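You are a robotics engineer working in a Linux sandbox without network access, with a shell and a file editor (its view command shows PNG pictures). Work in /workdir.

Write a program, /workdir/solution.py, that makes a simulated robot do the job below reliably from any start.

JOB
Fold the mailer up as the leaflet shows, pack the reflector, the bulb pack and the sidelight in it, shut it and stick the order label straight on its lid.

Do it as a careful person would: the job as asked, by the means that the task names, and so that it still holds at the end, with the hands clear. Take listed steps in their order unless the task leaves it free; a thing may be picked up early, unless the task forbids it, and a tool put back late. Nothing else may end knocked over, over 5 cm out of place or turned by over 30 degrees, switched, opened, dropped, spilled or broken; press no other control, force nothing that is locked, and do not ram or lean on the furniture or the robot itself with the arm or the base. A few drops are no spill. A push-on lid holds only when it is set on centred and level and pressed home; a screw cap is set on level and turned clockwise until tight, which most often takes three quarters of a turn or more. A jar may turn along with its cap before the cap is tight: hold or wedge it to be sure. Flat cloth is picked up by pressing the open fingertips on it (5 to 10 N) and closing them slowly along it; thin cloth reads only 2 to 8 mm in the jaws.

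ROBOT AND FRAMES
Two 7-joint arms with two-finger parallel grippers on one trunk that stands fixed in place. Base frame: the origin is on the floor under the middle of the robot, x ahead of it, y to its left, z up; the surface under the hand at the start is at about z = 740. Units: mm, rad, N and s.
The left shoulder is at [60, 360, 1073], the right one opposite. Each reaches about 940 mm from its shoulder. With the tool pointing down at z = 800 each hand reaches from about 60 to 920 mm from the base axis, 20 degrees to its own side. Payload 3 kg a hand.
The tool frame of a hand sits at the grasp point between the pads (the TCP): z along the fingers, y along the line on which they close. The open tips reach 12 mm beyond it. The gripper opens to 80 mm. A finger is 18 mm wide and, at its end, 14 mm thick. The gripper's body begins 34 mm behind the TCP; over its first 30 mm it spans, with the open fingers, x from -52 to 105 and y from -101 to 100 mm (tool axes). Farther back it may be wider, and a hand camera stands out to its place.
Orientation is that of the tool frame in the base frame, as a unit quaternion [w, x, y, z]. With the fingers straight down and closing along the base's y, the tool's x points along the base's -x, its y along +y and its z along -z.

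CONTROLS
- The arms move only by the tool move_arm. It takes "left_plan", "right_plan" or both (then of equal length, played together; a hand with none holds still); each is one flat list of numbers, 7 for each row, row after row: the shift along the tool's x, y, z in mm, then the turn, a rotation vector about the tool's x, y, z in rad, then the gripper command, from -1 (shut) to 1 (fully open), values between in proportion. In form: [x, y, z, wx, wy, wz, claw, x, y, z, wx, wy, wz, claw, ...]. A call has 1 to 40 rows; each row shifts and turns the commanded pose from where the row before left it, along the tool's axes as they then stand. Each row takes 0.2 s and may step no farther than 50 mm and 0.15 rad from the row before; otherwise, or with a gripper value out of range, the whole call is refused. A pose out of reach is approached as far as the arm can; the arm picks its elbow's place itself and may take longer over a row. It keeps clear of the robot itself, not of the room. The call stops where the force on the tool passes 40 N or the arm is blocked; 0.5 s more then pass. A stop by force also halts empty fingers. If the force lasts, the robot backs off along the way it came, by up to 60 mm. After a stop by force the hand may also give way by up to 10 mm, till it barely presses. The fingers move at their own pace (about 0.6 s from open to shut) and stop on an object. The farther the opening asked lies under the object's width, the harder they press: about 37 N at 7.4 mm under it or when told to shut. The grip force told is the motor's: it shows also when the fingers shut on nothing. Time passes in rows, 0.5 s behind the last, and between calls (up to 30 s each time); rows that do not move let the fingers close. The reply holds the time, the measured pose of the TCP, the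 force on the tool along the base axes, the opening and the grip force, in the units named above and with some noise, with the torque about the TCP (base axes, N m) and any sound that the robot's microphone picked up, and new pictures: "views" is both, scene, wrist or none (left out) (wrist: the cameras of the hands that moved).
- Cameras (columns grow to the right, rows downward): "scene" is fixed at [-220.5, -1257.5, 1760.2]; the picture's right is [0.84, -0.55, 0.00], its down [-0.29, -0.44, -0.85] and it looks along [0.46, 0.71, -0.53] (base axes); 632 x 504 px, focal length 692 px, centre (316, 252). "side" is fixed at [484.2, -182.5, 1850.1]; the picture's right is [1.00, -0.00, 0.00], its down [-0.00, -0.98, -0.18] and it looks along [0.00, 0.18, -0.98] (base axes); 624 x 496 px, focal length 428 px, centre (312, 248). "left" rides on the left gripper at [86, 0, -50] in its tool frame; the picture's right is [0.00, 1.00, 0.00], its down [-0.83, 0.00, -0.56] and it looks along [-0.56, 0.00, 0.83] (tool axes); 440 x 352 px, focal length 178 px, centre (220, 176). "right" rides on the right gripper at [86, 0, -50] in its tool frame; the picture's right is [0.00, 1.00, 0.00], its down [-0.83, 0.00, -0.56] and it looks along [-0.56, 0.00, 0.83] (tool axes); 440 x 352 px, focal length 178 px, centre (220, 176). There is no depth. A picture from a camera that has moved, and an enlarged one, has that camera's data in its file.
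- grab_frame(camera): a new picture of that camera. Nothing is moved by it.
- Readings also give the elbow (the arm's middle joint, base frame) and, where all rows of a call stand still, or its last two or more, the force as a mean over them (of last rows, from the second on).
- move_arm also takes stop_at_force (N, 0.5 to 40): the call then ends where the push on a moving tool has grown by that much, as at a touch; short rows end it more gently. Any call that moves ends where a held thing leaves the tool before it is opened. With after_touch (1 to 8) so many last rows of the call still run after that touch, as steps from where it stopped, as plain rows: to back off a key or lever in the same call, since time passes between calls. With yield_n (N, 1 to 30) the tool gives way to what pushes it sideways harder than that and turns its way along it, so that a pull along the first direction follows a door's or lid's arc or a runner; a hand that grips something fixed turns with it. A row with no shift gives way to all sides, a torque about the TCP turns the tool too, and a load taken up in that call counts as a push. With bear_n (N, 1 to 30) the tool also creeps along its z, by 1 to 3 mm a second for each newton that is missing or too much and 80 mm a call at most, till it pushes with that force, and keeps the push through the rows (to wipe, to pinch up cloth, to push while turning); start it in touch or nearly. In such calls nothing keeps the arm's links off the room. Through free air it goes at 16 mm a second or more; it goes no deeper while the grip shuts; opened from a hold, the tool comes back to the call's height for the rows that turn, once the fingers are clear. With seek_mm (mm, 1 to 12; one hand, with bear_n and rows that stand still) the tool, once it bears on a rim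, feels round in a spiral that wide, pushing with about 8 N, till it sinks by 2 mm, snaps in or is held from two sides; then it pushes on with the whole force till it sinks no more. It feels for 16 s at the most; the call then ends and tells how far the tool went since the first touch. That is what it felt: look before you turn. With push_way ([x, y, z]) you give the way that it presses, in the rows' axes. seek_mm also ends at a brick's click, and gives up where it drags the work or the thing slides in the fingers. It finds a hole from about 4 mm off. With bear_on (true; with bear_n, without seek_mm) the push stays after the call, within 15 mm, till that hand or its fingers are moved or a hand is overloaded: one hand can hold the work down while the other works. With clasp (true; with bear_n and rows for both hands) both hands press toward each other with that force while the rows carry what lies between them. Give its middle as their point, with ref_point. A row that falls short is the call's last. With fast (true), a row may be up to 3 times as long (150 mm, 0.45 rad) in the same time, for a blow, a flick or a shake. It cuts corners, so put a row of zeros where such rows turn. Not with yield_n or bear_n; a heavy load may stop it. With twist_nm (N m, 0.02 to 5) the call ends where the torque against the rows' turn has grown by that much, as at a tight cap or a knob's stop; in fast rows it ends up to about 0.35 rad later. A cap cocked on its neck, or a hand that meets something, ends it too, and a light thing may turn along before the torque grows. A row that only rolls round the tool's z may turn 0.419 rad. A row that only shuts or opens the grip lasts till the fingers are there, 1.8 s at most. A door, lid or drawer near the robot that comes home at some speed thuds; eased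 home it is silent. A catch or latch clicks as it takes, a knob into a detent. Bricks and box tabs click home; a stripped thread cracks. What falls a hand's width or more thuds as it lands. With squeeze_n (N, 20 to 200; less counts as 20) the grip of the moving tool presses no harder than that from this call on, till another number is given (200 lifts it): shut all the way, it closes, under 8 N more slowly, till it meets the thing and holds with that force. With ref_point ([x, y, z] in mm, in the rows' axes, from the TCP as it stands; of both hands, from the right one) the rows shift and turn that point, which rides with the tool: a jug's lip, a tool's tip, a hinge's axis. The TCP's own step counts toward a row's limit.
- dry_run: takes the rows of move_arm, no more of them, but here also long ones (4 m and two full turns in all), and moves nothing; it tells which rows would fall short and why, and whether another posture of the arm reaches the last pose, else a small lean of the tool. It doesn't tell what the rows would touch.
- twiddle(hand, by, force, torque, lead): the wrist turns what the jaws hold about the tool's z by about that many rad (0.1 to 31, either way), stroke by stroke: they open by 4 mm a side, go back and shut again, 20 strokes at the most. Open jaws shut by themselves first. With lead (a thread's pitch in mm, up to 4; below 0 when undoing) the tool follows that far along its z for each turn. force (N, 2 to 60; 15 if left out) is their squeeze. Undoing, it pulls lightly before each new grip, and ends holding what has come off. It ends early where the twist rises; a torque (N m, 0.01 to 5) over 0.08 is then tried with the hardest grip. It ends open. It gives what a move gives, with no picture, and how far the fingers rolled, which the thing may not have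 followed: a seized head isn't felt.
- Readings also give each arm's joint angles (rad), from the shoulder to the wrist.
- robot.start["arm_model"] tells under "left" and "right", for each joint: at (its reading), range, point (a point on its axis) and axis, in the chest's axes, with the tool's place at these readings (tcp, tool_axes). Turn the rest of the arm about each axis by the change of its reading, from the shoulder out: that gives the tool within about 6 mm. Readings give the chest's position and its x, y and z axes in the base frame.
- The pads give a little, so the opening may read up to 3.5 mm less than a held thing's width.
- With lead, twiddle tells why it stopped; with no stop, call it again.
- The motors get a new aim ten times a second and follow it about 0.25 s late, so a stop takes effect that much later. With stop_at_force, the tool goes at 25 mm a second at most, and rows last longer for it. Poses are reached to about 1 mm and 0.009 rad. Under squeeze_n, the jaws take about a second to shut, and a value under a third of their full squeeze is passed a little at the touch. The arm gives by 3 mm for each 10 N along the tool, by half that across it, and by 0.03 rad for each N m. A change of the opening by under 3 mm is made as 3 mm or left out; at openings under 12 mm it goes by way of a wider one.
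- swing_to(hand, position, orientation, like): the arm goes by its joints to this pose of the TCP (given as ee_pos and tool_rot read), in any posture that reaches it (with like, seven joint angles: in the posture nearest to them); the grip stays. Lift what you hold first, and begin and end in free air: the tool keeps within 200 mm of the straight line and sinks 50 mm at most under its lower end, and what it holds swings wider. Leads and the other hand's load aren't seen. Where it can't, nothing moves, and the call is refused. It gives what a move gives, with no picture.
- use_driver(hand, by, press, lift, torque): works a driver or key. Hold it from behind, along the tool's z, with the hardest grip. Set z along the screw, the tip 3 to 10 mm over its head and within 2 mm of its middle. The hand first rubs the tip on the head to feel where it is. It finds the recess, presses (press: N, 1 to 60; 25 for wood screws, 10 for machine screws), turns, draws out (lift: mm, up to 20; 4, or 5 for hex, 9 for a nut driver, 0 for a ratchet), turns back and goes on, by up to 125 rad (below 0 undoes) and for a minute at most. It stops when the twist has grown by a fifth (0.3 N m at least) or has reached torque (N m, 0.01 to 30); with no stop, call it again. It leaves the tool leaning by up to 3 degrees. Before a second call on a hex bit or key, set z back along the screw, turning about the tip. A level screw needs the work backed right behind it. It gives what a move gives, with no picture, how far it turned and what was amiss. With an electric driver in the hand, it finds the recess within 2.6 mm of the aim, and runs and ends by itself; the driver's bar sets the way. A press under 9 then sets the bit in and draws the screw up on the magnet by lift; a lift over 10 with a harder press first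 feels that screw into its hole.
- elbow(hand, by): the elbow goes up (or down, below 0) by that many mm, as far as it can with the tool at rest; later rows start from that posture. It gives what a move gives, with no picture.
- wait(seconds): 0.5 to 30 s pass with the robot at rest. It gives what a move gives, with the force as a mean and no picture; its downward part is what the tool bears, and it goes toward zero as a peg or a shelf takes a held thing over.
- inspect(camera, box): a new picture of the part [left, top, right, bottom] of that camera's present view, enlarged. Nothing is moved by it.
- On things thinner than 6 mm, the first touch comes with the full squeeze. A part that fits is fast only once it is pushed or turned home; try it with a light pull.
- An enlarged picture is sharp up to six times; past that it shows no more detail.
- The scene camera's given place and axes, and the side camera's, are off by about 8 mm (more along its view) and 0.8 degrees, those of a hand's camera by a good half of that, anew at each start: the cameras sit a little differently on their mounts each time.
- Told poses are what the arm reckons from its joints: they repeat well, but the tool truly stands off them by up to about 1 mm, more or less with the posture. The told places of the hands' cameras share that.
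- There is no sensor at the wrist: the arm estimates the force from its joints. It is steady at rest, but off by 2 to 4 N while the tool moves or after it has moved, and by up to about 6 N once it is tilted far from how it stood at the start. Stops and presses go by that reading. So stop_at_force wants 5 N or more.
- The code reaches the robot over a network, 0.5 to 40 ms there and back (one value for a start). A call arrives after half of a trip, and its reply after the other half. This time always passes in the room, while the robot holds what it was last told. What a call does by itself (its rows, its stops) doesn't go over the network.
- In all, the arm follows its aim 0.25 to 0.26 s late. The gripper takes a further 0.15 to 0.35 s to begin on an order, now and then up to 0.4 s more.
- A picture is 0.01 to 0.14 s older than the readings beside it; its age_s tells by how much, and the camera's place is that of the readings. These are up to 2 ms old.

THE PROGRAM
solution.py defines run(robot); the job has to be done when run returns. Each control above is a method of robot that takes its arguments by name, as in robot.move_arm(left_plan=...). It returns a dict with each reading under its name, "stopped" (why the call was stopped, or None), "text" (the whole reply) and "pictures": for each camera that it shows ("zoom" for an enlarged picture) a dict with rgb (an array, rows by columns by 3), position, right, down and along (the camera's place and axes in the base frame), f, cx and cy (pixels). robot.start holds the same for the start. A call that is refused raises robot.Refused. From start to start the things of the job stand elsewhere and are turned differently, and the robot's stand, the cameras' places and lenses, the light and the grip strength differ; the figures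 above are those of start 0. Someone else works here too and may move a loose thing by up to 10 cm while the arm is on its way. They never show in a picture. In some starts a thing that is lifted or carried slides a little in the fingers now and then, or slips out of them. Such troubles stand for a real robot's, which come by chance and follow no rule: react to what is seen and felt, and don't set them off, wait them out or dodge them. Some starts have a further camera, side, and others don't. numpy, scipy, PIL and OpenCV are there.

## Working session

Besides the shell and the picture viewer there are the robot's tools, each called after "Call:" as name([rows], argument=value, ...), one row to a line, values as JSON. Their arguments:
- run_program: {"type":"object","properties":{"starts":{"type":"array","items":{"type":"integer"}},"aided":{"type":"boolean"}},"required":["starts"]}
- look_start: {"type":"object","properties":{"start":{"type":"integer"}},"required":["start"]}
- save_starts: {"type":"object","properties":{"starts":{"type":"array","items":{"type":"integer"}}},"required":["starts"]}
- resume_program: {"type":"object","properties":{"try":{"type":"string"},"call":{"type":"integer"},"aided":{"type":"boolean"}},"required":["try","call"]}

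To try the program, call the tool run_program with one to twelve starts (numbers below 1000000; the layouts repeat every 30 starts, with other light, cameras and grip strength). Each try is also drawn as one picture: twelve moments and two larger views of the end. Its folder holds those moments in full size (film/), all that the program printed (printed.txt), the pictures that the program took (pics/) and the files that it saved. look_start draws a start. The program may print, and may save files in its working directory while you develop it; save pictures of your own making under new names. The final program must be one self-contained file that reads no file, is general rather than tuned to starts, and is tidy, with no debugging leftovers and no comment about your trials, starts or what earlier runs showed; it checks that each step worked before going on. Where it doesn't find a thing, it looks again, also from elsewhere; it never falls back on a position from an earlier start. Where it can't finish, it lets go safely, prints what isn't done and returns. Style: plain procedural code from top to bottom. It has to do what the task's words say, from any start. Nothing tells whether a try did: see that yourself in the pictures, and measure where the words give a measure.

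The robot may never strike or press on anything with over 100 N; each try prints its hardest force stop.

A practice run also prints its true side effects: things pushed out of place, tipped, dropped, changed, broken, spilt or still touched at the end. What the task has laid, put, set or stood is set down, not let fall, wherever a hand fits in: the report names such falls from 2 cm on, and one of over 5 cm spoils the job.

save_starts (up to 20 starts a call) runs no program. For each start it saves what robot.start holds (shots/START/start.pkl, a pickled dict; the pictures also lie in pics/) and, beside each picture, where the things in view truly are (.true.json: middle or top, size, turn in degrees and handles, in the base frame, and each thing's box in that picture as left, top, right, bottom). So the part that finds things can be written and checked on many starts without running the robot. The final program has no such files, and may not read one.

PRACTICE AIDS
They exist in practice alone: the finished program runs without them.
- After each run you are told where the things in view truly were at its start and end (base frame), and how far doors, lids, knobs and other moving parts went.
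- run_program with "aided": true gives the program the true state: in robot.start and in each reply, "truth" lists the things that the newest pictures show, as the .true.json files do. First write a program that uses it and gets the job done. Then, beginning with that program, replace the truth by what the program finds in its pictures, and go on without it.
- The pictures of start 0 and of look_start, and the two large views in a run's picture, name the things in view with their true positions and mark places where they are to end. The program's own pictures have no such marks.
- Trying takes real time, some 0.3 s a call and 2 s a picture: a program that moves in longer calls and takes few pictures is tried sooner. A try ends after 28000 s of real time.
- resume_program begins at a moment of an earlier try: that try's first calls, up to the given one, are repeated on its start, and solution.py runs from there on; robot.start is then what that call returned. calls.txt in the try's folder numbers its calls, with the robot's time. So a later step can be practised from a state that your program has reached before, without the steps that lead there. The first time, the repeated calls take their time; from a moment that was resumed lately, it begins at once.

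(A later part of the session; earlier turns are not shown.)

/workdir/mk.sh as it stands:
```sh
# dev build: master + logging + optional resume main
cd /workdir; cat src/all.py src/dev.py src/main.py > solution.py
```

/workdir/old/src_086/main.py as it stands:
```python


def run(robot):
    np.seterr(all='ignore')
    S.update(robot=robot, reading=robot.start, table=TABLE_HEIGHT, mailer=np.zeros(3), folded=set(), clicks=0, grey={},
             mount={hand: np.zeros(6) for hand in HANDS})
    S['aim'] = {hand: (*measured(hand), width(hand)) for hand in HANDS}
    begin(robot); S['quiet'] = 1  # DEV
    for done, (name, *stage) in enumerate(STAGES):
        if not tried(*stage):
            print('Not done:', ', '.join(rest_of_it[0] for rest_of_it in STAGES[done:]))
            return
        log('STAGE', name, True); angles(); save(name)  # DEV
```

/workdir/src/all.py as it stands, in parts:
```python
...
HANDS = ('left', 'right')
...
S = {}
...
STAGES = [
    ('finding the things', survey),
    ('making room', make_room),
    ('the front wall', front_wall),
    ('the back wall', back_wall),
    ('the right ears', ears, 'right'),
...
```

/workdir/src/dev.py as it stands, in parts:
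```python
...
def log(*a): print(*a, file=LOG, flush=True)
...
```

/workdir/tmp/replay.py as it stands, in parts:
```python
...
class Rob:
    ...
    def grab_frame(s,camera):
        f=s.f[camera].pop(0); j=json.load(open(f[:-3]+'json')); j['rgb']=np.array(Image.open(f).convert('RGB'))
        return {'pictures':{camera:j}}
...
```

```bash
cd /workdir && sed -n 615,960p src/all.py
```

```text
        place, share = refine(views, 'card', edges, guess)
        if share < 0.6:
            fits = [refine(views, 'card', edges, start) for start in search_card(views, edges[::2], guess)]
            place, share = max([(place, share)] + fits, key=lambda fit: fit[1])
        log(f"  look#{S['n']}", place.round(1), 'moved', (place - S['mailer']).round(1), round(share, 2))  # DEV
        if share > 0.42:
            S['mailer'] = place
            if aside:
                rest(*hands)
            return
        votes = votes_of(views, 'card', 3 if flat else 20) * (MAP[..., 0] < S['leaflet'])
        if flat:
            guess = match(votes, BLANK, guess[2] + np.arange(-180, 180, 4), 8)[0]
        elif (votes > 0).sum() > 300:
            guess[:2] = np.median(MAP[votes > 0], 0) - (45, 0)
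    rest(*hands)
    raise Trouble('the mailer was not found')


def is_bare(xs, ys, zs, side=1):
    """Did the last look show no card at these points of the mailer's frame?"""
    points = np.array([[on_mailer((x, y, z), np.eye(3), 0, (0, 0, 0), side)[0] for x in xs for y in ys for z in zs]])
    bare = np.any([likeness('card', colours_at(view, points)) < 0.4 for view in S['views']], 0)
    log('  bare', xs, ys, zs, side, bare.mean().round(2))  # DEV
    return bool(bare.mean() > 0.6)


def is_folded(part, *points):
    """Looks whether the part has left these points, and keeps the record of what is folded."""
    S['folded'].add(part)
    look_at_mailer()
    if not is_bare(*points):
        S['folded'].discard(part)
    return part in S['folded']


def search_good(hand, name):
    """Looks for the thing from over its last place, then from another side, and then all over the table."""
    x, y, _ = S['goods'][name]
    for camera, height in ((180, 250), (100, 300)):
        position = vec(np.clip(x + 50, 420, 720), min(y, 380), TABLE + height)
        views = look_from({hand: (position, attitude(camera * SIDE[hand]), 80)})
        place, quality = find_good(views, name)
        log('  search', name, place, quality)  # DEV
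        if quality > 0.4:
            return refine(views, name, good_edges(name), place)[0]
    place, quality = find_good(look_around([hand]), name)
    if quality < 0.3:
        raise Trouble(f'the {name} was not found')
    return place


# ------------------------------------------------------------------------------------------------ planning the table

# A clasp is a pair of opposite ends of the blank, and for each hand how it is turned and leant at its end.
LONG_ENDS = [((x, 269.2), (x, -113.3)) for x in (26, -26, 46, -46)]
ENDS = LONG_ENDS + [((131.5, y), (-131.5, y)) for y in (78, -76)]
BROAD, NARROW, LEANING = (90, 0), (0, 5), (0, 22)
CLASPS = [(ends[::way], styles) for styles in ((BROAD, BROAD), (BROAD, LEANING), (NARROW, NARROW), (NARROW, LEANING))
          for ends in ENDS for way in (1, -1)]
CLASPS += [(ends[::way], (LEANING, LEANING)) for ends in LONG_ENDS for way in (1, -1)]

# Points on the gripper's body, fingers and camera, in tool axes.
HAND_SHAPE = np.array(
    [(x, y, z) for x, z in ((-20, -34), (20, -34), (-26, -70), (26, -70)) for y in range(-100, 101, 25)] +
    [(x, y, z) for x, z in ((-9, 12), (9, 12), (-52, -45), (77, -50), (105, -55)) for y in (-15, 15)])


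def off_box(points, place, size, middle=(0, 0)):
    """How far the nearest of the points (x, y) stands from a rectangle of a thing at `place`."""
    beyond = np.abs((points - place[:2]) @ rot_z(place[2])[:2, :2] - middle) - vec(*size[:2]) / 2
    return (np.linalg.norm(np.maximum(beyond, 0), axis=-1) + np.minimum(beyond.max(-1), 0)).min(-1)


def off_feeder(points):
    return off_box(points, S['label'], FEEDER_SIZE, FEEDER_MIDDLE)


def off_leaflet(points):
    """How far the nearest of the points (x, y) stands before the leaflet."""
    return (np.interp(points[..., 1], MAP[0, :, 1], S['leaflet']) - points[..., 0]).min(-1)


def off_goods(points):
    """How far the nearest of the points (x, y) stands from the goods."""
    return np.min([np.linalg.norm(points - place[:2], axis=-1).min(-1) for place in S['goods'].values()], 0) - 48


def off_line(point, a, b):
    t = np.clip((point - a) @ (b - a) / ((b - a) @ (b - a) + 1e-9), 0, 1)
    return np.linalg.norm(point - a - t * (b - a))


def choose_places():
    """Where the mailer lies crosswise while its long walls are raised, and where it then stands facing the robot."""
    feeder = placed(rounded(*FEEDER_SIZE, 1) + FEEDER_MIDDLE, S['label'])[:, 1].max()
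    near, leaflet = S['near edge'], S['leaflet'].min()
    for x in max(near + 210, min(500, leaflet - 242)) - np.arange(0, 150, 3):
        S['crosswise'] = vec(x, max(feeder + 290, -80, 300 - 0.8 * x), 0)
        if off_leaflet(placed(BLANK, S['crosswise'])) > 18:
            break
    S['facing'] = vec(min(max(near + 110, 490), leaflet - 195), max(feeder + 380, 0), -90)


def in_the_way(point, margin=45.0):
    """Would a thing at `point` be touched by the mailer or by the fingers that fold it?"""
    crosswise, facing = S['crosswise'], S['facing']
    lanes = [(placed(MIDDLE, S['mailer']), placed(MIDDLE, crosswise), 265),
             (crosswise[:2], facing[:2], 235),
             (*placed([(5, 270), (5, 370)], crosswise), 55),
             (*placed([(-200, -8), (-320, -8)], facing), 35),
             (*placed([(0, 0), (0, 150)], facing), 215)]
    return any(off_line(point, a, b) < half + margin for a, b, half in lanes)


def parking_place(point, others, hands):
    """The free spot nearest to `point` that these hands reach."""
    spots = [vec(S['near edge'] + x, y) for x in range(70, 600, 15) for y in np.arange(150, S['left edge'] - 45, 15)]
    for spot in sorted(spots, key=lambda spot: np.linalg.norm(spot - point)):
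        if (off_leaflet(spot + [(75, -105), (75, 0), (75, 105)]) > 0
                and all(335 < np.linalg.norm(spot - SHOULDER[hand]) < 765 for hand in hands)
                and all(np.linalg.norm(spot - taken) > 108 for taken in others)
                and (len(hands) > 1 or not in_the_way(spot, 52))):
            return spot
    raise Trouble('there is no free spot to put the goods aside')


def clasp_poses(place, clasp, gap, z):
    """The shut fingers of each hand at their end of the blank, `gap` away from it."""
    ends, poses = placed(clasp[0], place), {}
    for hand, end, far_end, (turn, lean) in zip(HANDS, ends, ends[::-1], clasp[1]):
        out = (end - far_end) / np.linalg.norm(end - far_end)
        R = attitude(heading(out) + turn * SIDE[hand], lean, heading(-out))
        face = vec(-9 * cos(turn), -13.5 * sin(turn) * SIDE[hand], 12)
        poses[hand] = (lifted(end + (gap + 2.5 * sin(lean)) * out, z) - R @ face, R, 0)
    return poses


def room_for_card(spots, yaw):
    """The room around the blank, for each of the spots (x, y) at which it may lie."""
    card = spots[..., None, :] + placed(edges_of(BLANK, spacing=12)[:, :2], (0, 0, yaw))
    return np.min([off_feeder(card), off_leaflet(card) + 4, off_goods(card)], 0)


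def room_for_hands(spots, yaw, clasp):
    """The room that the hands have in a clasp: to the table's edge, to the limits of reach and to the things around."""
    rooms = [spots[..., 0] + placed(clasp[0], (0, 0, yaw))[:, 0].min() - S['near edge'] - 12]
    for hand, (p, R, _) in clasp_poses((0, 0, yaw), clasp, 4, 0).items():
        wrist = np.linalg.norm(spots + (p - 250 * R[:, 2])[:2] - SHOULDER[hand], axis=-1)
        shape = HAND_SHAPE @ R.T + p
        points, z = spots[..., None, :] + shape[:, :2], shape[:, 2] - TABLE
        rooms += [wrist - 314, 784 - wrist, off_feeder(points[..., z < LABEL_HEIGHT + 9, :]) - 3,
                  off_leaflet(points - np.outer(z, (0.5, 0))) - 3, off_goods(points[..., z < 25, :])]
    return np.min(rooms, 0)


def efforts(spots, yaw, least_room):
    """How awkward each clasp is with the blank at each of the spots; infinite where it can't be used."""
    around_card = room_for_card(spots, yaw) - least_room
    effort = np.full(around_card.shape + (len(CLASPS),), np.inf)
    for k, clasp in enumerate(CLASPS):
        slant = abs(wrap(heading(np.subtract(*clasp[0])) + yaw - 90))
        if slant < 57:
            room = np.minimum(np.minimum(around_card, room_for_hands(spots, yaw, clasp)), 3 * (57 - slant))
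            effort[..., k] = np.where(room > 0, 1 + (slant / 45) ** 4 + k / 40 + 15 * np.exp(-room / 7), np.inf)
    return effort


def next_stroke():
    """The first stroke, as (clasp, places), of the easiest way on which the blank comes to lie crosswise."""
    start, goal = (vec(*placed(MIDDLE, place), wrap(place[2])) for place in (S['mailer'], S['crosswise']))
    xs, ys = (np.union1d(np.arange(min(pair) - 90, max(pair) + 105, 15), pair) for pair in zip(start[:2], goal[:2]))
    yaws = np.union1d(np.arange(-180, 180, 4.5), start[2])
    grid = np.stack(np.meshgrid(xs, ys, yaws, indexing='ij'), -1)
    first, last = (np.abs(grid - end).sum(-1).argmin() for end in (start, goal))
    grid[..., :2] -= [placed(MIDDLE, (0, 0, yaw)) for yaw in yaws]
    least_room = min(4, room_for_card(S['mailer'][:2], S['mailer'][2]) - 2)
    effort = np.stack([efforts(grid[:, :, k, :2], yaw, least_room) for k, yaw in enumerate(yaws)], 2)
    effort[[0, -1]] = effort[:, [0, -1]] = np.inf

    # The nodes of the graph are the places with each clasp, and after these the places with the hands off.
    nodes, held, off = np.arange(effort.size).reshape(effort.shape), np.flatnonzero(effort < np.inf), effort.size
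    links = [(held, off + held // len(CLASPS), 30 + 3 * effort.flat[held])]
    for step in np.mgrid[-1:2, -1:2, -1:2].reshape(3, -1).T[:13]:
        beside = np.roll(nodes, step, (0, 1, 2)).flat[held]
        links.append((held, beside, np.linalg.norm(step) * (effort.flat[held] + effort.flat[beside]) / 2))
    a, b, cost = (np.concatenate(column) for column in zip(*links))
    graph = csr_matrix((cost, (a, b)), shape=[off + grid.size // 3] * 2)
    onward = dijkstra(graph, directed=False, indices=off + last, return_predecessors=True)[1]

    stroke = [onward[off + first]]
    if stroke[0] < 0:
        raise Trouble('there is no room to turn the blank')
    while onward[stroke[-1]] < off and len(stroke) < 14:
        stroke.append(onward[stroke[-1]])
    places = grid.reshape(-1, 3)[np.array(stroke) // len(CLASPS)]
    places[:, 2] = np.degrees(np.unwrap(np.radians(places[:, 2])))
    return CLASPS[stroke[0] % len(CLASPS)], list(places)


# ------------------------------------------------------------------------------------------------ handling the goods

def over_good(hand, place, z, opening):
    """The grip across a thing that lies at `place`; the hand leans a little at the limits of its reach."""
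    out = place[:2] - SHOULDER[hand]
    lean = (np.clip(np.linalg.norm(out), 325, 772) - np.linalg.norm(out)) / 4.3
    R = attitude(wrap(place[2], 150 * SIDE[hand], 180), lean, heading(out))
    return lifted(placed((8, 0), (*place[:2], heading(R[:, 0]))), z + 5) - 12 * R[:, 2], R, opening


def hand_for(place):
    return 'left' if np.linalg.norm(place[:2] - SHOULDER['left']) > 295 and place[1] > -150 else 'right'


def span(name, turn):
    """The thing's size between the fingers in a grip across it (turn 0) or lengthwise (turn 90)."""
    return GOODS[name][0 if turn else 1]


def holds(hand, name, turn=0):
    return abs(width(hand) - span(name, turn)) < 6


def has_finger_room(name, turn=0):
    """Do the open fingers fit round the thing, clear of the other goods?"""
    ys = np.linspace(span(name, turn) / 2, min(span(name, turn) / 2 + 12.5, 40) + 14, 3)
    fingers = placed([(x, y) for x in (-17, 0, 17) for y in (*ys, *-ys)], S['goods'][name] + (0, 0, turn))
    clear = [off_box(fingers, S['goods'][thing], GOODS[thing]) > 4 for thing in GOODS if thing != name]
    return span(name, turn) < 75 and all(clear)


def is_packed(name):
    from_middle = placed(S['goods'][name][:2] - S['mailer'][:2], (0, 0, -S['mailer'][2]))
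    return bool(np.all(np.abs(from_middle) < (80, 50)))


def take_good(hand, name, turn=0):
    """Looks at the thing from close by and grips it gently; False if it has been moved or isn't in the fingers then."""
    place = S['goods'][name]
    travel(hand, over_good(hand, place + (0, 0, turn), 65, 80), 110)
    limit_squeeze(hand, GENTLE_SQUEEZE)
    seen, share = refine([snapshot(hand)], name, good_edges(name), place, (14, 6, 3))
    log(f"  {name}#{S['n']}", turn, seen.round(1), (seen - place).round(1), round(share, 2))  # DEV
    S['goods'][name] = seen if share > 0.35 else search_good(hand, name)
    if share <= 0.35 or np.linalg.norm(seen[:2] - place[:2]) > 15:
        return False
    way_down = [over_good(hand, seen + (0, 0, turn), z, span(name, turn) + 25) for z in (50, 30, 16, 0)]
    move(hand, way_down[:-1], jolts=0)
    if not lower(hand, way_down[-1]):
        move(hand, way_down[:1])
        S['goods'].update({thing: search_good(hand, thing) for thing in GOODS if not is_packed(thing)})
        return False
    grip(hand, 0)
    log('   width', width(hand), S['reading'][hand + '_grip_force'])  # DEV
    if not holds(hand, name, turn):
        grip(hand, 80)
        return False
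    return True


def sits_well(hand, name):
    """Is the thing still in the fingers as it was taken?"""
    view, (p, R) = snapshot(hand), measured(hand)
    upright = attitude(0) @ R.T
    view.update(position=upright @ (view['position'] - p) + vec(0, 0, TABLE + 17), axes=upright @ view['axes'])
    place, share = refine([view], name, good_edges(name), (-8, 0, 0), (24, 10, 4))
    log(f"   in hand#{S['n']}", name, place.round(1), round(share, 2), width(hand))  # DEV
    return bool(holds(hand, name) and share > 0.2 and abs(place[0] + 7) < 4.5 and abs(place[2]) < 5)


def set_down(hand, name, spot, turn=0):
    """Carries the thing low over the table to `spot` and lets go of it there; searches for it if it has slipped out."""
    move(hand, way_over(hand, over_good(hand, spot, 19, 0), 36), step=30)
    S['goods'][name] = spot + (0, 0, turn)
    if holds(hand, name, turn):
        worked(move, hand, [over_good(hand, spot, 0.5, 0)], step=6, jolts=0)
        grip(hand, span(name, turn) + 25)
    else:
        S['goods'][name] = search_good(hand, name)


def put_aside(wanted):
    """Moves the thing, or a neighbour that leaves the fingers no room, to a free spot in reach of the left hand."""
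    apart = {name: np.linalg.norm(place[:2] - S['goods'][wanted][:2]) for name, place in S['goods'].items()}
    grips = [(name, turn) for turn in (0, 90) for name in sorted(GOODS, key=apart.get) if apart[name] < 105]
    name, turn = max(grips, key=lambda choice: has_finger_room(*choice))
    hand = hand_for(S['goods'][name])
    if hand == 'right':
        travel('left', (vec(430, 640, TABLE + 300), attitude(180), 80), 300)
    others = [place[:2] for thing, place in S['goods'].items() if thing != name]
    spot = vec(*parking_place(S['goods'][name][:2], others, {hand, 'left'}), 0)
    if take_good(hand, name, turn):
        set_down(hand, name, spot, turn)
    rest(hand)


def make_room():
    """Puts aside those of the goods that the folding would touch."""
    choose_places()
    log(S['crosswise'], S['facing'])  # DEV
    for _ in range(12):
        names = [name for name, place in S['goods'].items() if in_the_way(place[:2]) or hand_for(place) == 'right']
        if not names:
            return
        put_aside(max(names, key=lambda name: S['goods'][name][1]))
    raise Trouble('the goods could not be put aside')


# ------------------------------------------------------------------------------------------------- moving the mailer

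def slide_blank(clasp, places):
    """Clasps the flat blank lightly between the fingertips of both hands and slides it through the places."""
    def hands_at(way, gap):
        return {hand: [clasp_poses(place, clasp, gap, table[hand] + 1.7)[hand] for place in way] for hand in HANDS}

    def outward():
        apart = S['aim']['left'][0] - S['aim']['right'][0]
        return vec(*apart[:2], 0) / np.linalg.norm(apart)

    def squeeze_at(gap):
        move_both(hands_at(places[:1] * 3, gap), step=2.5)
        return (force('left') - force('right')) @ outward() / 2

    def off_hand(place):
        return np.linalg.norm(clasp_poses(place, clasp, 0, 0)['left'][0] - S['aim']['left'][0])

    log('stroke', clasp, places[0].round(), places[-1].round())  # DEV
    travel_both(clasp_poses(places[0], clasp, 7, 10), 120)
    table = feel_table(clasp_poses(places[0], clasp, 7, 0))
    free = squeeze_at(4)
    for gap in (0, -0.7, -1.4, -2, -2.5):
        if squeeze_at(gap) > free + 4.5:
            break
    halves = [place for a, b in zip(places, places[1:]) for place in ((a + b) / 2, b)]
    worked(move_both, hands_at(halves + places[-1:], gap), jolts=0)
    log('   carried at', gap, round((force('left') - force('right')) @ outward() / 2 - free, 1)); angles()  # DEV
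    S['mailer'] = min(halves + places, key=off_hand)
    move_both({hand: [shifted(S['aim'][hand], outward() * out * SIDE[hand] + (0, 0, z))
                      for out, z in ((3, 0.3), (7, 1.5), (9, 8), (9, 90))] for hand in HANDS})


def lay_crosswise():
    """Slides and turns the flat blank, stroke by stroke, till its front faces the robot's right."""
    for _ in range(14):
        look_at_mailer()
        S['mailer'][2] = yaw = wrap(S['mailer'][2])
```

```bash
cd /workdir && sed -n 1,330p src/all.py
```

```text
"""Folds the mailer, packs the three goods, shuts it and sticks the order label on its lid.

Lengths are in mm and angles in degrees. A pose is (position, axes, opening) of a hand in the base frame, and a place
is (x, y, yaw) of a thing on the table. The mailer's frame has its origin under the middle of the box's floor, X toward
its right wall, Y toward its lid and Z up. Card springs back, so creases are bent well past square and held a while.
"""
import re

import cv2
import numpy as np
from scipy.optimize import least_squares
from scipy.sparse import csr_matrix
from scipy.sparse.csgraph import dijkstra
from scipy.spatial.transform import Rotation

HANDS = ('left', 'right')
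SIDE = {'left': 1, 'right': -1}
SHOULDER = {'left': np.array([60.0, 360.0]), 'right': np.array([60.0, -360.0])}
TABLE = 740.0
GENTLE_SQUEEZE, FULL_SQUEEZE = 20, 200

# What is known so far: the last reading, the poses asked of the hands ('aim'), the places of the things, and so on.
S = {}


class Trouble(Exception):
    """A step did not work."""


def worked(action, *arguments, **options):
    """Does the action; False if it met trouble or tells so itself."""
    try:
        return action(*arguments, **options) is not False
    except (Trouble, S['robot'].Refused) as trouble:
        print(f'Trouble in {action.__name__}: {trouble}')
        log('TROUBLE', action.__name__, trouble)  # DEV
        return False


# ---------------------------------------------------------------------------------------------------------- geometry

def vec(*numbers):
    return np.array(numbers, float)


def sin(a):
    return np.sin(np.radians(a))


def cos(a):
    return np.cos(np.radians(a))


def wrap(a, middle=0.0, period=360.0):
    return (a - middle + period / 2) % period - period / 2 + middle


def heading(v):
    return np.degrees(np.arctan2(v[1], v[0]))


def rot_x(a):
    return np.array([[1, 0, 0], [0, cos(a), -sin(a)], [0, sin(a), cos(a)]])


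def rot_y(a):
    return np.array([[cos(a), 0, sin(a)], [0, 1, 0], [-sin(a), 0, cos(a)]])


def rot_z(a):
    return np.array([[cos(a), -sin(a), 0], [sin(a), cos(a), 0], [0, 0, 1]])


def other(hand):
    return HANDS[1 - HANDS.index(hand)]


def placed(points, place):
    """Points (x, y) of a thing's own frame in the base frame, with the thing at `place`."""
    return np.asarray(points, float) @ rot_z(place[2])[:2, :2].T + vec(*place[:2])


def lifted(points, z):
    """Points (x, y) at the height z over the table."""
    return np.concatenate([points, (TABLE + z + 0 * points[..., 0])[..., None]], -1)


def along(rows, step):
    """The rows, filled in so that their first column goes in steps of `step` at the most."""
    rows = np.array(rows, float)
    keys = np.linspace(rows[0, 0], rows[-1, 0], int(np.ceil((rows[-1, 0] - rows[0, 0]) / step)) + 1)
    return np.stack([np.interp(keys, rows[:, 0], column) for column in rows.T], 1)


def attitude(camera, lean=0.0, toward=0.0):
    """Fingers down, the camera at the heading `camera`, the wrist leant by `lean` to the heading `toward`."""
    return rot_z(toward) @ rot_y(lean) @ rot_z(camera - toward) @ np.diag([1.0, -1, -1])


def leant(camera, x, y):
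    """The attitude whose lean is given as a level vector."""
    return attitude(camera, np.hypot(x, y), heading((x, y)))


def split_attitude(hand, R):
    """The camera's heading, within the range of this hand's wrist, and the lean as a level vector."""
    lean, toward = np.degrees(np.arccos(np.clip(-R[2, 2], -1, 1))), heading(-R[:, 2])
    upright = rot_z(toward) @ rot_y(-lean) @ rot_z(-toward) @ R
    middle = SIDE[hand] * (120 + 60 * min(1, max(0, SIDE[hand] * lean * sin(toward) / 20)))
    return vec(wrap(heading(upright[:, 0]), middle), lean * cos(toward), lean * sin(toward))


def shifted(pose, by, opening=None):
    return pose[0] + vec(*by), pose[1], pose[2] if opening is None else opening


def backed(pose, distance):
    return shifted(pose, -distance * pose[1][:, 2])


def on_mailer(point, R, opening, finger=(0, 0, 12), side=1):
    """The pose that puts the tool's point `finger` at `point` of the mailer's frame; side -1 mirrors it."""
    x, y, yaw = S['mailer']
    p = vec(*point) - R @ vec(*finger)
    if side < 0:
        p, R = p * vec(-1, 1, 1), np.diag([-1.0, 1, 1]) @ R @ np.diag([1.0, -1, 1])
    return vec(x, y, TABLE) + rot_z(yaw) @ p, rot_z(yaw) @ R, opening


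# -------------------------------------------------------------------------------------------------- moving the hands

def measured(hand):
    w, x, y, z = S['reading'][hand + '_tool_rot']
    return vec(*S['reading'][hand + '_ee_pos']), Rotation.from_quat([x, y, z, w]).as_matrix()


def force(hand):
    return vec(*S['reading'][hand + '_contact_force'])


def width(hand):
    return S['reading'][hand + '_width']


def order(control, **arguments):
    """Calls one of the robot's controls, keeps its reading and counts the clicks that are heard."""
    S['reading'] = getattr(S['robot'], control)(**arguments)
    S['clicks'] += 'click' in S['reading']['text']
    S['n'] += 1  # DEV
    return S['reading']


def aim_where_they_are():
    S['aim'] = {hand: (*measured(hand), S['aim'][hand][2]) for hand in HANDS}


def fill_in(hand, way, step, turn):
    """The poses of `way`, with so many between them that each is one row."""
    p0, R0, _ = S['aim'][hand]
    poses = []
    for p1, R1, opening in way:
        spin = Rotation.from_matrix(R0.T @ R1).as_rotvec()
        n = int(max(1, np.ceil(np.linalg.norm(p1 - p0) / step - 1e-6), np.ceil(np.linalg.norm(spin) / turn)))
        poses += [(p0 + (p1 - p0) * t, R0 @ Rotation.from_rotvec(spin * t).as_matrix(), opening)
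                  for t in np.arange(1, n + 1) / n]
        p0, R0 = p1, R1
    return poses


def plan_for(hand, poses):
    """The poses as the argument of move_arm."""
    plan = []
    for (p0, R0, _), (p1, R1, opening) in zip([S['aim'][hand]] + poses, poses):
        plan += [*(R0.T @ (p1 - p0)), *Rotation.from_matrix(R0.T @ R1).as_rotvec(), np.clip(opening / 40 - 1, -1, 1)]
    return [float(x) for x in plan]


def move_both(ways, step=45.0, turn=0.14, jolts=2):
    """Moves the hands along their ways together, and goes on after so many stops; one more is a Trouble."""
    while ways:
        ways = {hand: fill_in(hand, way, step, turn) for hand, way in ways.items()}
        count = max(len(way) for way in ways.values())
        ways = {hand: way + way[-1:] * (count - len(way)) for hand, way in ways.items()}
        done = min(count, 40)
        reply = order('move_arm', **{hand + '_plan': plan_for(hand, way[:done]) for hand, way in ways.items()})
        stop, short = reply['stopped'], 'out of reach' in reply['text']
        row = re.search(r'(?:stopped in|the arm can:) row (\d+)', reply['text'])
        done = min(done, int(row.group(1))) if row else done
        if stop:
            ways = {hand: ways.get(hand, [S['aim'][hand]] * count) for hand in HANDS}
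        for hand, way in ways.items():
            S['aim'][hand] = way[done - 1]
            note(hand)  # DEV
            if stop or short:
                S['aim'][hand] = (*measured(hand), way[done - 1][2])
        if short or stop and 'left the tool' not in stop:
            jolts -= 1
        missing = max(np.linalg.norm(S['aim'][hand][0] - way[-1][0]) for hand, way in ways.items())
        if jolts < 0 or short and done == count and missing > 15:
            raise Trouble('a pose is out of reach' if short else 'the arm met something')
        done = max(done - 2, 0) if stop else done
        ways = {hand: way[done:] for hand, way in ways.items() if done < count}


def move(hand, way, **options):
    move_both({hand: way}, **options)


def grip(hand, opening):
    move(hand, [(*S['aim'][hand][:2], opening)])


def limit_squeeze(hand, newtons):
    order('move_arm', **{hand + '_plan': plan_for(hand, [S['aim'][hand]])}, squeeze_n=newtons)


def lower(hand, pose):
    """Goes slowly to `pose`; False if a light touch ends it earlier."""
    order('move_arm', **{hand + '_plan': plan_for(hand, fill_in(hand, [pose], 5, 0.1))}, stop_at_force=10)
    note(hand)  # DEV
    if S['reading']['stopped']:
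        aim_where_they_are()
        return False
    S['aim'][hand] = pose
    return True


def way_over(hand, pose, height):
    """A way up to `height` over the table, across with the wrist turning within its range, and down to `pose`."""
    p0, R0, opening = S['aim'][hand]
    a, b = (vec(p[0], p[1], max(p[2], TABLE + height)) for p in (p0, pose[0]))
    start, end = split_attitude(hand, R0), split_attitude(hand, pose[1])
    n = int(max(np.linalg.norm(b - a) / 42, np.linalg.norm(end - start) / 7.2)) + 1
    across = [(a + (b - a) * t, leant(*(start + (end - start) * t)), pose[2]) for t in np.arange(1, n + 1) / n]
    return [(a, R0, opening)] + across + [pose]


def travel_both(poses, height):
    """Takes the hands through free air to their poses, and sets the reckoning of these by the readings."""
    move_both({hand: way_over(hand, pose, height) for hand, pose in poses.items()})
    for hand, (aim, axes, opening) in poses.items():
        p, R = measured(hand)
        S['aim'][hand] = (p + np.clip((aim - p) / 2, -0.5, 0.5), axes if np.trace(R.T @ axes) > 2.9998 else R, opening)


def travel(hand, pose, height=120.0):
    travel_both({hand: pose}, height)


def withdraw(hand, height=130.0, away=(0, 0, 10)):
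    """Takes the hand `away` from the work, up, and out to its own side."""
    p, R, opening = shifted(S['aim'][hand], away)
    z = max(p[2], TABLE + height)
    aside = vec(np.clip(p[0], 480, 650), S['mailer'][1] + 310 * SIDE[hand], z)
    move(hand, [(p, R, opening), (vec(p[0], p[1], z), R, opening), (aside, R, opening)])


def rest_pose(hand):
    return vec(490, S['mailer'][1] + 340 * SIDE[hand], TABLE + 290), attitude(180), 80


def unwind(hand):
    """Swings an arm that is high in free air to its rest, into an untwisted posture."""
    if measured(hand)[0][2] < TABLE + 220:
        raise Trouble('the hand is too low to swing')
    p, R, _ = rest_pose(hand)
    order('swing_to', hand=hand, position=p.tolist(), like=[0, -0.25, 0, 2.45, 0, 0.95, 0],
          orientation=np.roll(Rotation.from_matrix(R).as_quat(), 1).tolist())
    aim_where_they_are()


def rest(*hands):
    """Takes the empty hands out to their sides."""
    arrived = worked(travel_both, {hand: rest_pose(hand) for hand in hands}, 290)
    for hand in hands:
        limit_squeeze(hand, FULL_SQUEEZE)
        joints = vec(*S['reading'][hand + '_joint angles'])
        if not arrived:
            unwind(hand)
        elif np.abs(joints[[0, 2, 4]]).max() > 0.5 or joints[5] < 0:
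            worked(unwind, hand)


def feel_table(poses):
    """Touches the table with fingertips that stand on it at `poses`, and tells how much higher it is for each hand."""
    move_both({hand: [shifted(pose, (0, 0, 3))] for hand, pose in poses.items()})
    for hand in poses:
        p, R, opening = S['aim'][hand]
        S['aim'][hand] = (vec(p[0], p[1], measured(hand)[0][2]), R, opening)
    move_both({hand: [shifted(pose, (0, 0, -1.2))] for hand, pose in poses.items()}, step=0.6)
    heights = {hand: measured(hand)[0][2] - pose[0][2] for hand, pose in poses.items()}
    log('    table', [round(float(z), 1) for z in heights.values()])  # DEV
    move_both({hand: [shifted(pose, (0, 0, 3.5))] for hand, pose in poses.items()})
    if max(heights.values()) > 2:
        raise Trouble('a finger came down on the card')
    return heights


def press(hand, newtons, free):
    """Goes on down till the hand presses with that force; `free` is what it read in free air."""
    for _ in range(4):
        missing = newtons - (force(hand) - free)[2]
        if missing < 2:
            break
        move(hand, [shifted(S['aim'][hand], (0, 0, -min(missing / 3, 2.5)))])


# ------------------------------------------------------------------------------------------ the shapes of the things

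def mirrored(half):
    return np.array(half + [(-x, y) for x, y in half[::-1]], float)


def rounded(length, breadth, radius):
    """The outline of a rectangle with round corners."""
    corners = vec(length / 2 - radius, breadth / 2 - radius) * [(1, -1), (1, 1), (-1, 1), (-1, -1)]
    return np.array([(x + radius * cos(90 * k + a), y + radius * sin(90 * k + a))
                     for k, (x, y) in enumerate(corners) for a in (-90, -60, -30, 0)])


def edges_of(outline, heights=(2.3, 3), spacing=4.0):
    """Rows (x, y, nx, ny, foot, top): points on the sides of a prism, whose outline runs counterclockwise."""
    rows = []
    for a, b in zip(outline, np.roll(outline, -1, 0)):
        length = np.linalg.norm(b - a)
        way, count = (b - a) / length, int(length / spacing)
        rows += [(*(a + way * length * (k + 0.5) / count), way[1], -way[0], *heights) for k in range(count)]
    return np.array(rows)
```

```bash
cd /workdir && sed -n 956,1030p src/all.py; echo ......; sed -n '/^def attempt\|^def step\|^def run/,$p' src/all.py | head -90; cat src/dev.py; cat res.sh
```

```text
def lay_crosswise():
    """Slides and turns the flat blank, stroke by stroke, till its front faces the robot's right."""
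    for _ in range(14):
        look_at_mailer()
        S['mailer'][2] = yaw = wrap(S['mailer'][2])
        if abs(yaw) < 4 and np.abs(S['mailer'][:2] - S['crosswise'][:2]).max() < 8:
            return
        slide_blank(*next_stroke())
    raise Trouble('the blank could not be laid crosswise')


def wall_grip(hand, opening, z=45.0, y=0.0, tilt=0.0, aside=25.0):
    """The hold on the front wall; the hand stands and leans `aside`, and `tilt` lifts the far end of the mailer."""
    edge = vec(SIDE_CREASE, 0, 0)
    point = edge + rot_y(tilt) @ (vec(30 + aside, y - LONG_CREASE - 2, z) - edge)
    return on_mailer(point, rot_y(tilt) @ rot_x(2.6) @ attitude(0, aside, 0), opening, side=-SIDE[hand])


def take_front_wall(hand, aside=25.0):
    def at(opening, y):
        return wall_grip(hand, opening, y=y, aside=aside)

    travel(hand, backed(at(40, -30), 40), 250)
    move(hand, [backed(at(40, -3), 35), at(40, -3), at(0, -1), at(0, -1), at(0, 0)], step=15)
    if not 1 < width(hand) < 7:
        raise Trouble('the front wall is not in the fingers')


def let_go_front_wall(hand):
    pose = shifted(S['aim'][hand], (0, 0, 0), 30)
    clear = backed(pose, 32)
    move(hand, [pose] * 4 + [clear, shifted(clear, rot_z(S['mailer'][2]) @ (0, -30, 15))], step=15)


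def drag_mailer(hand, goal):
    """Slides the mailer by its front wall to the place `goal`."""
    take_front_wall(hand, 0)
    start = vec(*S['mailer'])
    n = int(max(np.linalg.norm(goal[:2] - start[:2]) / 15, abs(goal[2] - start[2]) / 5)) + 1
    way = []
    for t in np.arange(n + 1) / n:
        S['mailer'] = start + (goal - start) * t
        way.append(wall_grip(hand, 0, 46.5, aside=0))
    move(hand, way + [wall_grip(hand, 0, 44, aside=0)])
    let_go_front_wall(hand)


def bring_to(place):
    """Slides the mailer to `place`, unless it stands there."""
    for _ in range(3):
        if np.abs(S['mailer'][:2] - place[:2]).max() < 20 and abs(S['mailer'][2] - place[2]) < 8:
            return
        drag_mailer('left', place)
        look_at_mailer()
    raise Trouble('the mailer could not be slid to its place')


# ------------------------------------------------------------------------------------------ the front and back walls

def press_down(hand, point, R, opening):
    """Presses the fingertips on the card at `point`, which holds the mailer on the table."""
    lowest = vec(-6 * np.sign(round(R[2, 0], 2)), 0, 9)
    touch = on_mailer((*point, 6), R, opening, lowest)
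    travel(hand, shifted(touch, (0, 0, 8)))
    free = force(hand)
    move(hand, [shifted(touch, (0, 0, -4))], step=2)
    press(hand, 14, free)
    if measured(hand)[0][2] < touch[0][2] - 8:
        raise Trouble('the card gives way under the fingers')


def finger_corner(R, inward):
    """The outer tip corner of that open finger which stands toward `inward`, in tool axes."""
    return vec(0, 53.5 * np.sign(R[:, 1] @ vec(*inward)), 12)

......
def run(robot):
    np.seterr(all='ignore')
    S.update({'robot': robot, 'reading': robot.start, 'clicks': 0, 'folded': set(), 'mailer': np.zeros(3),
              'left edge': 640, 'grey': {}, 'mount': {hand: np.zeros(6) for hand in HANDS}})
    S['aim'] = {hand: (*measured(hand), width(hand)) for hand in HANDS}
    begin(robot); S['quiet'] = QUIET  # DEV
    for done, (name, *stage) in enumerate(STAGES):
        if not tried(*stage):
            print('Not done:', ', '.join(left_over[0] for left_over in STAGES[done:]))
            return
        print('Done:', name)
        log('STAGE', name, True); angles(); save(name)  # DEV


LOG = open('log.txt', 'w')
def log(*a): print(*a, file=LOG, flush=True)
def note(h):
    r = S['reading']; p, R = measured(h)
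    ex = [l for l in r['text'].split('\n') if not (l.startswith(('left_', 'right_', 'chest', 't:', 'truth', 'stopped in', 'stops so')) or 'allow a turn' in l)]
    x, y, yaw = S.get('mailer', (0, 0, 0)); Q = rot_z(-yaw)
    q = Q @ (p + 12 * R[:, 2] - vec(x, y, TABLE)); F = Q @ force(h); e = Q @ (S['aim'][h][0] - p)
    f = lambda v: ' '.join('%.0f' % x for x in v); g = lambda v: ' '.join('%.1f' % x for x in v)
    if S.get('quiet') and not r['stopped'] and not ex and np.linalg.norm(F) < 5: return
    log(f"#{S['n']} t{r['t']:.0f} {h[0]} p {f(q)} e {g(e)} F {f(F)} w{width(h):.0f}", *(['q', g(r[h + '_joint angles'])] if S.get('joints') or 'reach' in r['text'] else []), (r['stopped'] or '')[:75], *[e[:200] for e in ex])
def truth(cams=('side',)):
    T = {}
    for c in cams:
        S['n'] += 1
        T.update({t['name']: t for t in S['robot'].grab_frame(camera=c).get('truth', [])})
    return T
SHORT = lambda n: ''.join(w[0] for w in n.split()[1:])
def angles(cams=('side',), tag=''):
    if not S.get('aided') or S.get('mute'): return
    T = truth(S.get('watch', cams if 'side' in S['cams'] else ('scene',))); m = T.get('mailer')
    log(f"   #{S['n']}", tag, m and (*[round(x) for x in m['centre'][:2]], round(m['yaw']), m['tilt']), ' '.join(f"{SHORT(n)}={t['now']:.0f}" for n, t in sorted(T.items()) if 'now' in t and abs(t['now']) > 1.5))
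    return T
def exact(T):
    m = T['mailer']; yaw = m['yaw']; c = vec(*m['centre'][:2])
    S['mailer'] = (c[0], c[1], yaw)
def zoom_at(cam, P, half):
    c = S['cams'][cam]
    d = np.array(P, float) - np.array(c['position']); z = d @ np.array(c['along'])
    u = c['cx'] + c['f'] * (d @ np.array(c['right'])) / z; v = c['cy'] + c['f'] * (d @ np.array(c['down'])) / z
    r = c['f'] * half / z; H, W = c['rgb'].shape[:2]; S['n'] += 1
    return S['robot'].inspect(camera=cam, box=[float(b) for b in [max(0, u - r * 1.25), max(0, v - r), min(W, u + r * 1.25), min(H, v + r)]])
def shot(cam='scene', at=(0, 0, 60), half=170):
    if cam not in S['cams']:
        S['n'] += 1; S['cams'][cam] = S['robot'].grab_frame(camera=cam)['pictures'][cam]
    r = zoom_at(cam, on_mailer(at, np.eye(3), 0, (0, 0, 0))[0], half)
    T = {t['name']: t for t in r.get('truth', [])}; m = T.get('mailer')
    log(f"    shot#{S['n']}", m and (m['centre'], m['yaw'], m['tilt']), ' '.join(f"{SHORT(n)}={t['now']:.0f}" for n, t in sorted(T.items()) if 'now' in t and abs(t['now']) > 1.5))
    return T
def begin(robot, n=0):
    np.set_printoptions(precision=2, suppress=True, linewidth=250); np.seterr(all='ignore')
    S.update(aided='truth' in robot.start, folded=set(), grey={}, mount={h: np.zeros(6) for h in HANDS}, clicks=0, robot=robot, reading=robot.start, n=n, table=740.0, cams={k: v for k, v in robot.start.get('pictures', {}).items() if k in ('scene', 'side')})
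    S['aim'] = {h: (*measured(h), width(h)) for h in HANDS}


def save(tag):
    log(f"SAVE {tag} n={S['n']}", repr({k: (np.round(v, 2).tolist() if isinstance(v, np.ndarray) else v) for k, v in S.items() if k in ('mailer', 'folded')}))
    import pickle
    pickle.dump({k: v for k, v in S.items() if k not in ('robot', 'reading', 'cams')}, open(f"state_{S['n']}.pkl", 'wb'))

def local(t):
    x, y, yaw = S['mailer']
    return (rot_z(-yaw) @ (vec(*t['centre']) - vec(x, y, TABLE))).round(), round(wrap(t['yaw'] - yaw)), t.get('tilt')
def goods():
    if S.get('aided'):
        T = truth(('side', 'left') if 'side' in S['cams'] else ('scene', 'left')); log('   goods', *[f"{n[0]} {local(T[n])}" for n in GOODS if n in T])
def lab():
    if S.get('aided'):
        T = truth(('scene', 'right')); t = T.get('order label'); log(f"   lab#{S['n']}", t and (t['centre'], t['yaw'], local(t), t['foot_top_z']))
def tab(hand, tag=''):
    if not S.get('aided'): return
    T = truth(S.get('watch', ('side', hand) if 'side' in S['cams'] else ('scene', hand))); a = [T.get(f'mailer {hand} {n}', {}).get('now', np.nan) for n in ('outer wall', 'wall top', 'inner wall')]
    c = np.cumsum(a); L = vec(63, 6.8, 63.8); p, R = measured(hand); x, y, yaw = S['mailer']; q = rot_z(-yaw) @ (p + 12 * R[:, 2] - vec(x, y, TABLE)); F = rot_z(-yaw) @ force(hand)
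    m = T.get('mailer'); dx = m and (rot_z(-yaw) @ (vec(*m['centre']) - vec(x, y, 0)))[0]
    log(f"   tab#{S['n']}", tag, a, 'X %.1f z %.1f' % (88.2 + L @ cos(c), 1.5 + L @ sin(c)), 'tip %.1f %.1f' % (abs(q[0]), q[2]), 'w%.1f' % width(hand), F.round(), 'T%.2f' % (rot_z(-yaw) @ vec(*S['reading'][hand + '_wrist_torque']))[1], 'g%.0f' % S['reading'][hand + '_grip_force'], 'clicks', S['clicks'], 'box %.0f' % (dx or 0))
def true_error(place):
    if not S.get('aided'): return ''
    m = {t['name']: t for t in S.get('last_truth', [])}.get('mailer')
    return m and ('err', (rot_z(-place[2]) @ vec(*(place[:2] - m['centre'][:2]), 0))[:2].round(1), round(wrap(place[2] - m['yaw']), 1))
QUIET = 1
# sh res.sh run_folder n  <<< body   : builds solution.py that resumes from that state
python3 - "$1" "$2" <<'P' > /tmp/head.py
import sys, glob, base64, zlib
f = glob.glob(f'/workdir/runs/{sys.argv[1]}/**/state_{sys.argv[2]}.pkl', recursive=True)[0]
print('\n\nSTATE =', repr(base64.b64encode(zlib.compress(open(f, 'rb').read()))))
print('''
def run(robot):
    import pickle, base64, zlib
    begin(robot); aided, aim = S['aided'], S['aim']
    S.update(pickle.loads(zlib.decompress(base64.b64decode(STATE)))); S['aided'] = aided; S['quiet'] = 1
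    S['cams'] = {}
    for c in ('side', 'scene'):
        try:
            S['cams'][c] = robot.grab_frame(camera=c)['pictures'][c]; S['n'] += 1
            break
        except robot.Refused:
            pass
    try:
        body()
    except Trouble as e:
        log('TROUBLE', e); print(e)


def stages(first, last=99):
    for name, stage, *args in STAGES[first:last + 1]:
        ok = tried(stage, *args); log('STAGE', name, ok); angles(); save(name)
        if not ok: break


def body():''')
P
cat /tmp/head.py > /workdir/src/main.py; cat >> /workdir/src/main.py; sh /workdir/mk.sh
```

```bash
cd /workdir && sed -n '/^def recover\|^def tried/,/^def run/p' src/all.py; grep -n "lay_crosswise" src/all.py
```

```text
def tried(stage, *arguments):
    """Does a stage; where it fails, clears the hands, looks anew and does it again."""
    for _ in range(3):
        if worked(stage, *arguments):
            return True
        log('FAILED', stage.__name__, arguments); angles()  # DEV
        if not any(worked(get_clear) for _ in range(2)):
            break
        if stage is not survey and not worked(look_at_mailer):
            break
    return False


def run(robot):
956:def lay_crosswise():
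1038:    lay_crosswise()
```

```bash
cd /workdir && cat > src/main.py <<'E'


_order = order
def order(control, **arguments):
    r = _order(control, **arguments)
    if r['stopped'] and 'force' in r['stopped']:
        log('FORCE', S['n'], r['text'].split('\n')[0][:300], [(h, r[h + '_ee_pos'], r[h + '_contact_force'], r[h + '_elbow'], r[h + '_joint angles']) for h in HANDS])
        log('   text', [l for l in r['text'].split('\n') if not l.startswith(('left_', 'right_', 'chest', 't:', 'truth'))])
        log('   rows', {k: len(v) // 7 for k, v in arguments.items() if k.endswith('plan')}, {h: S['aim'][h][0] for h in HANDS})
        S['robot'].grab_frame(camera='scene'); S['n'] += 1
    return r
STAGES[2:] = [('crosswise', lay_crosswise)]
E
sh mk.sh
```

```text
(no output)
```

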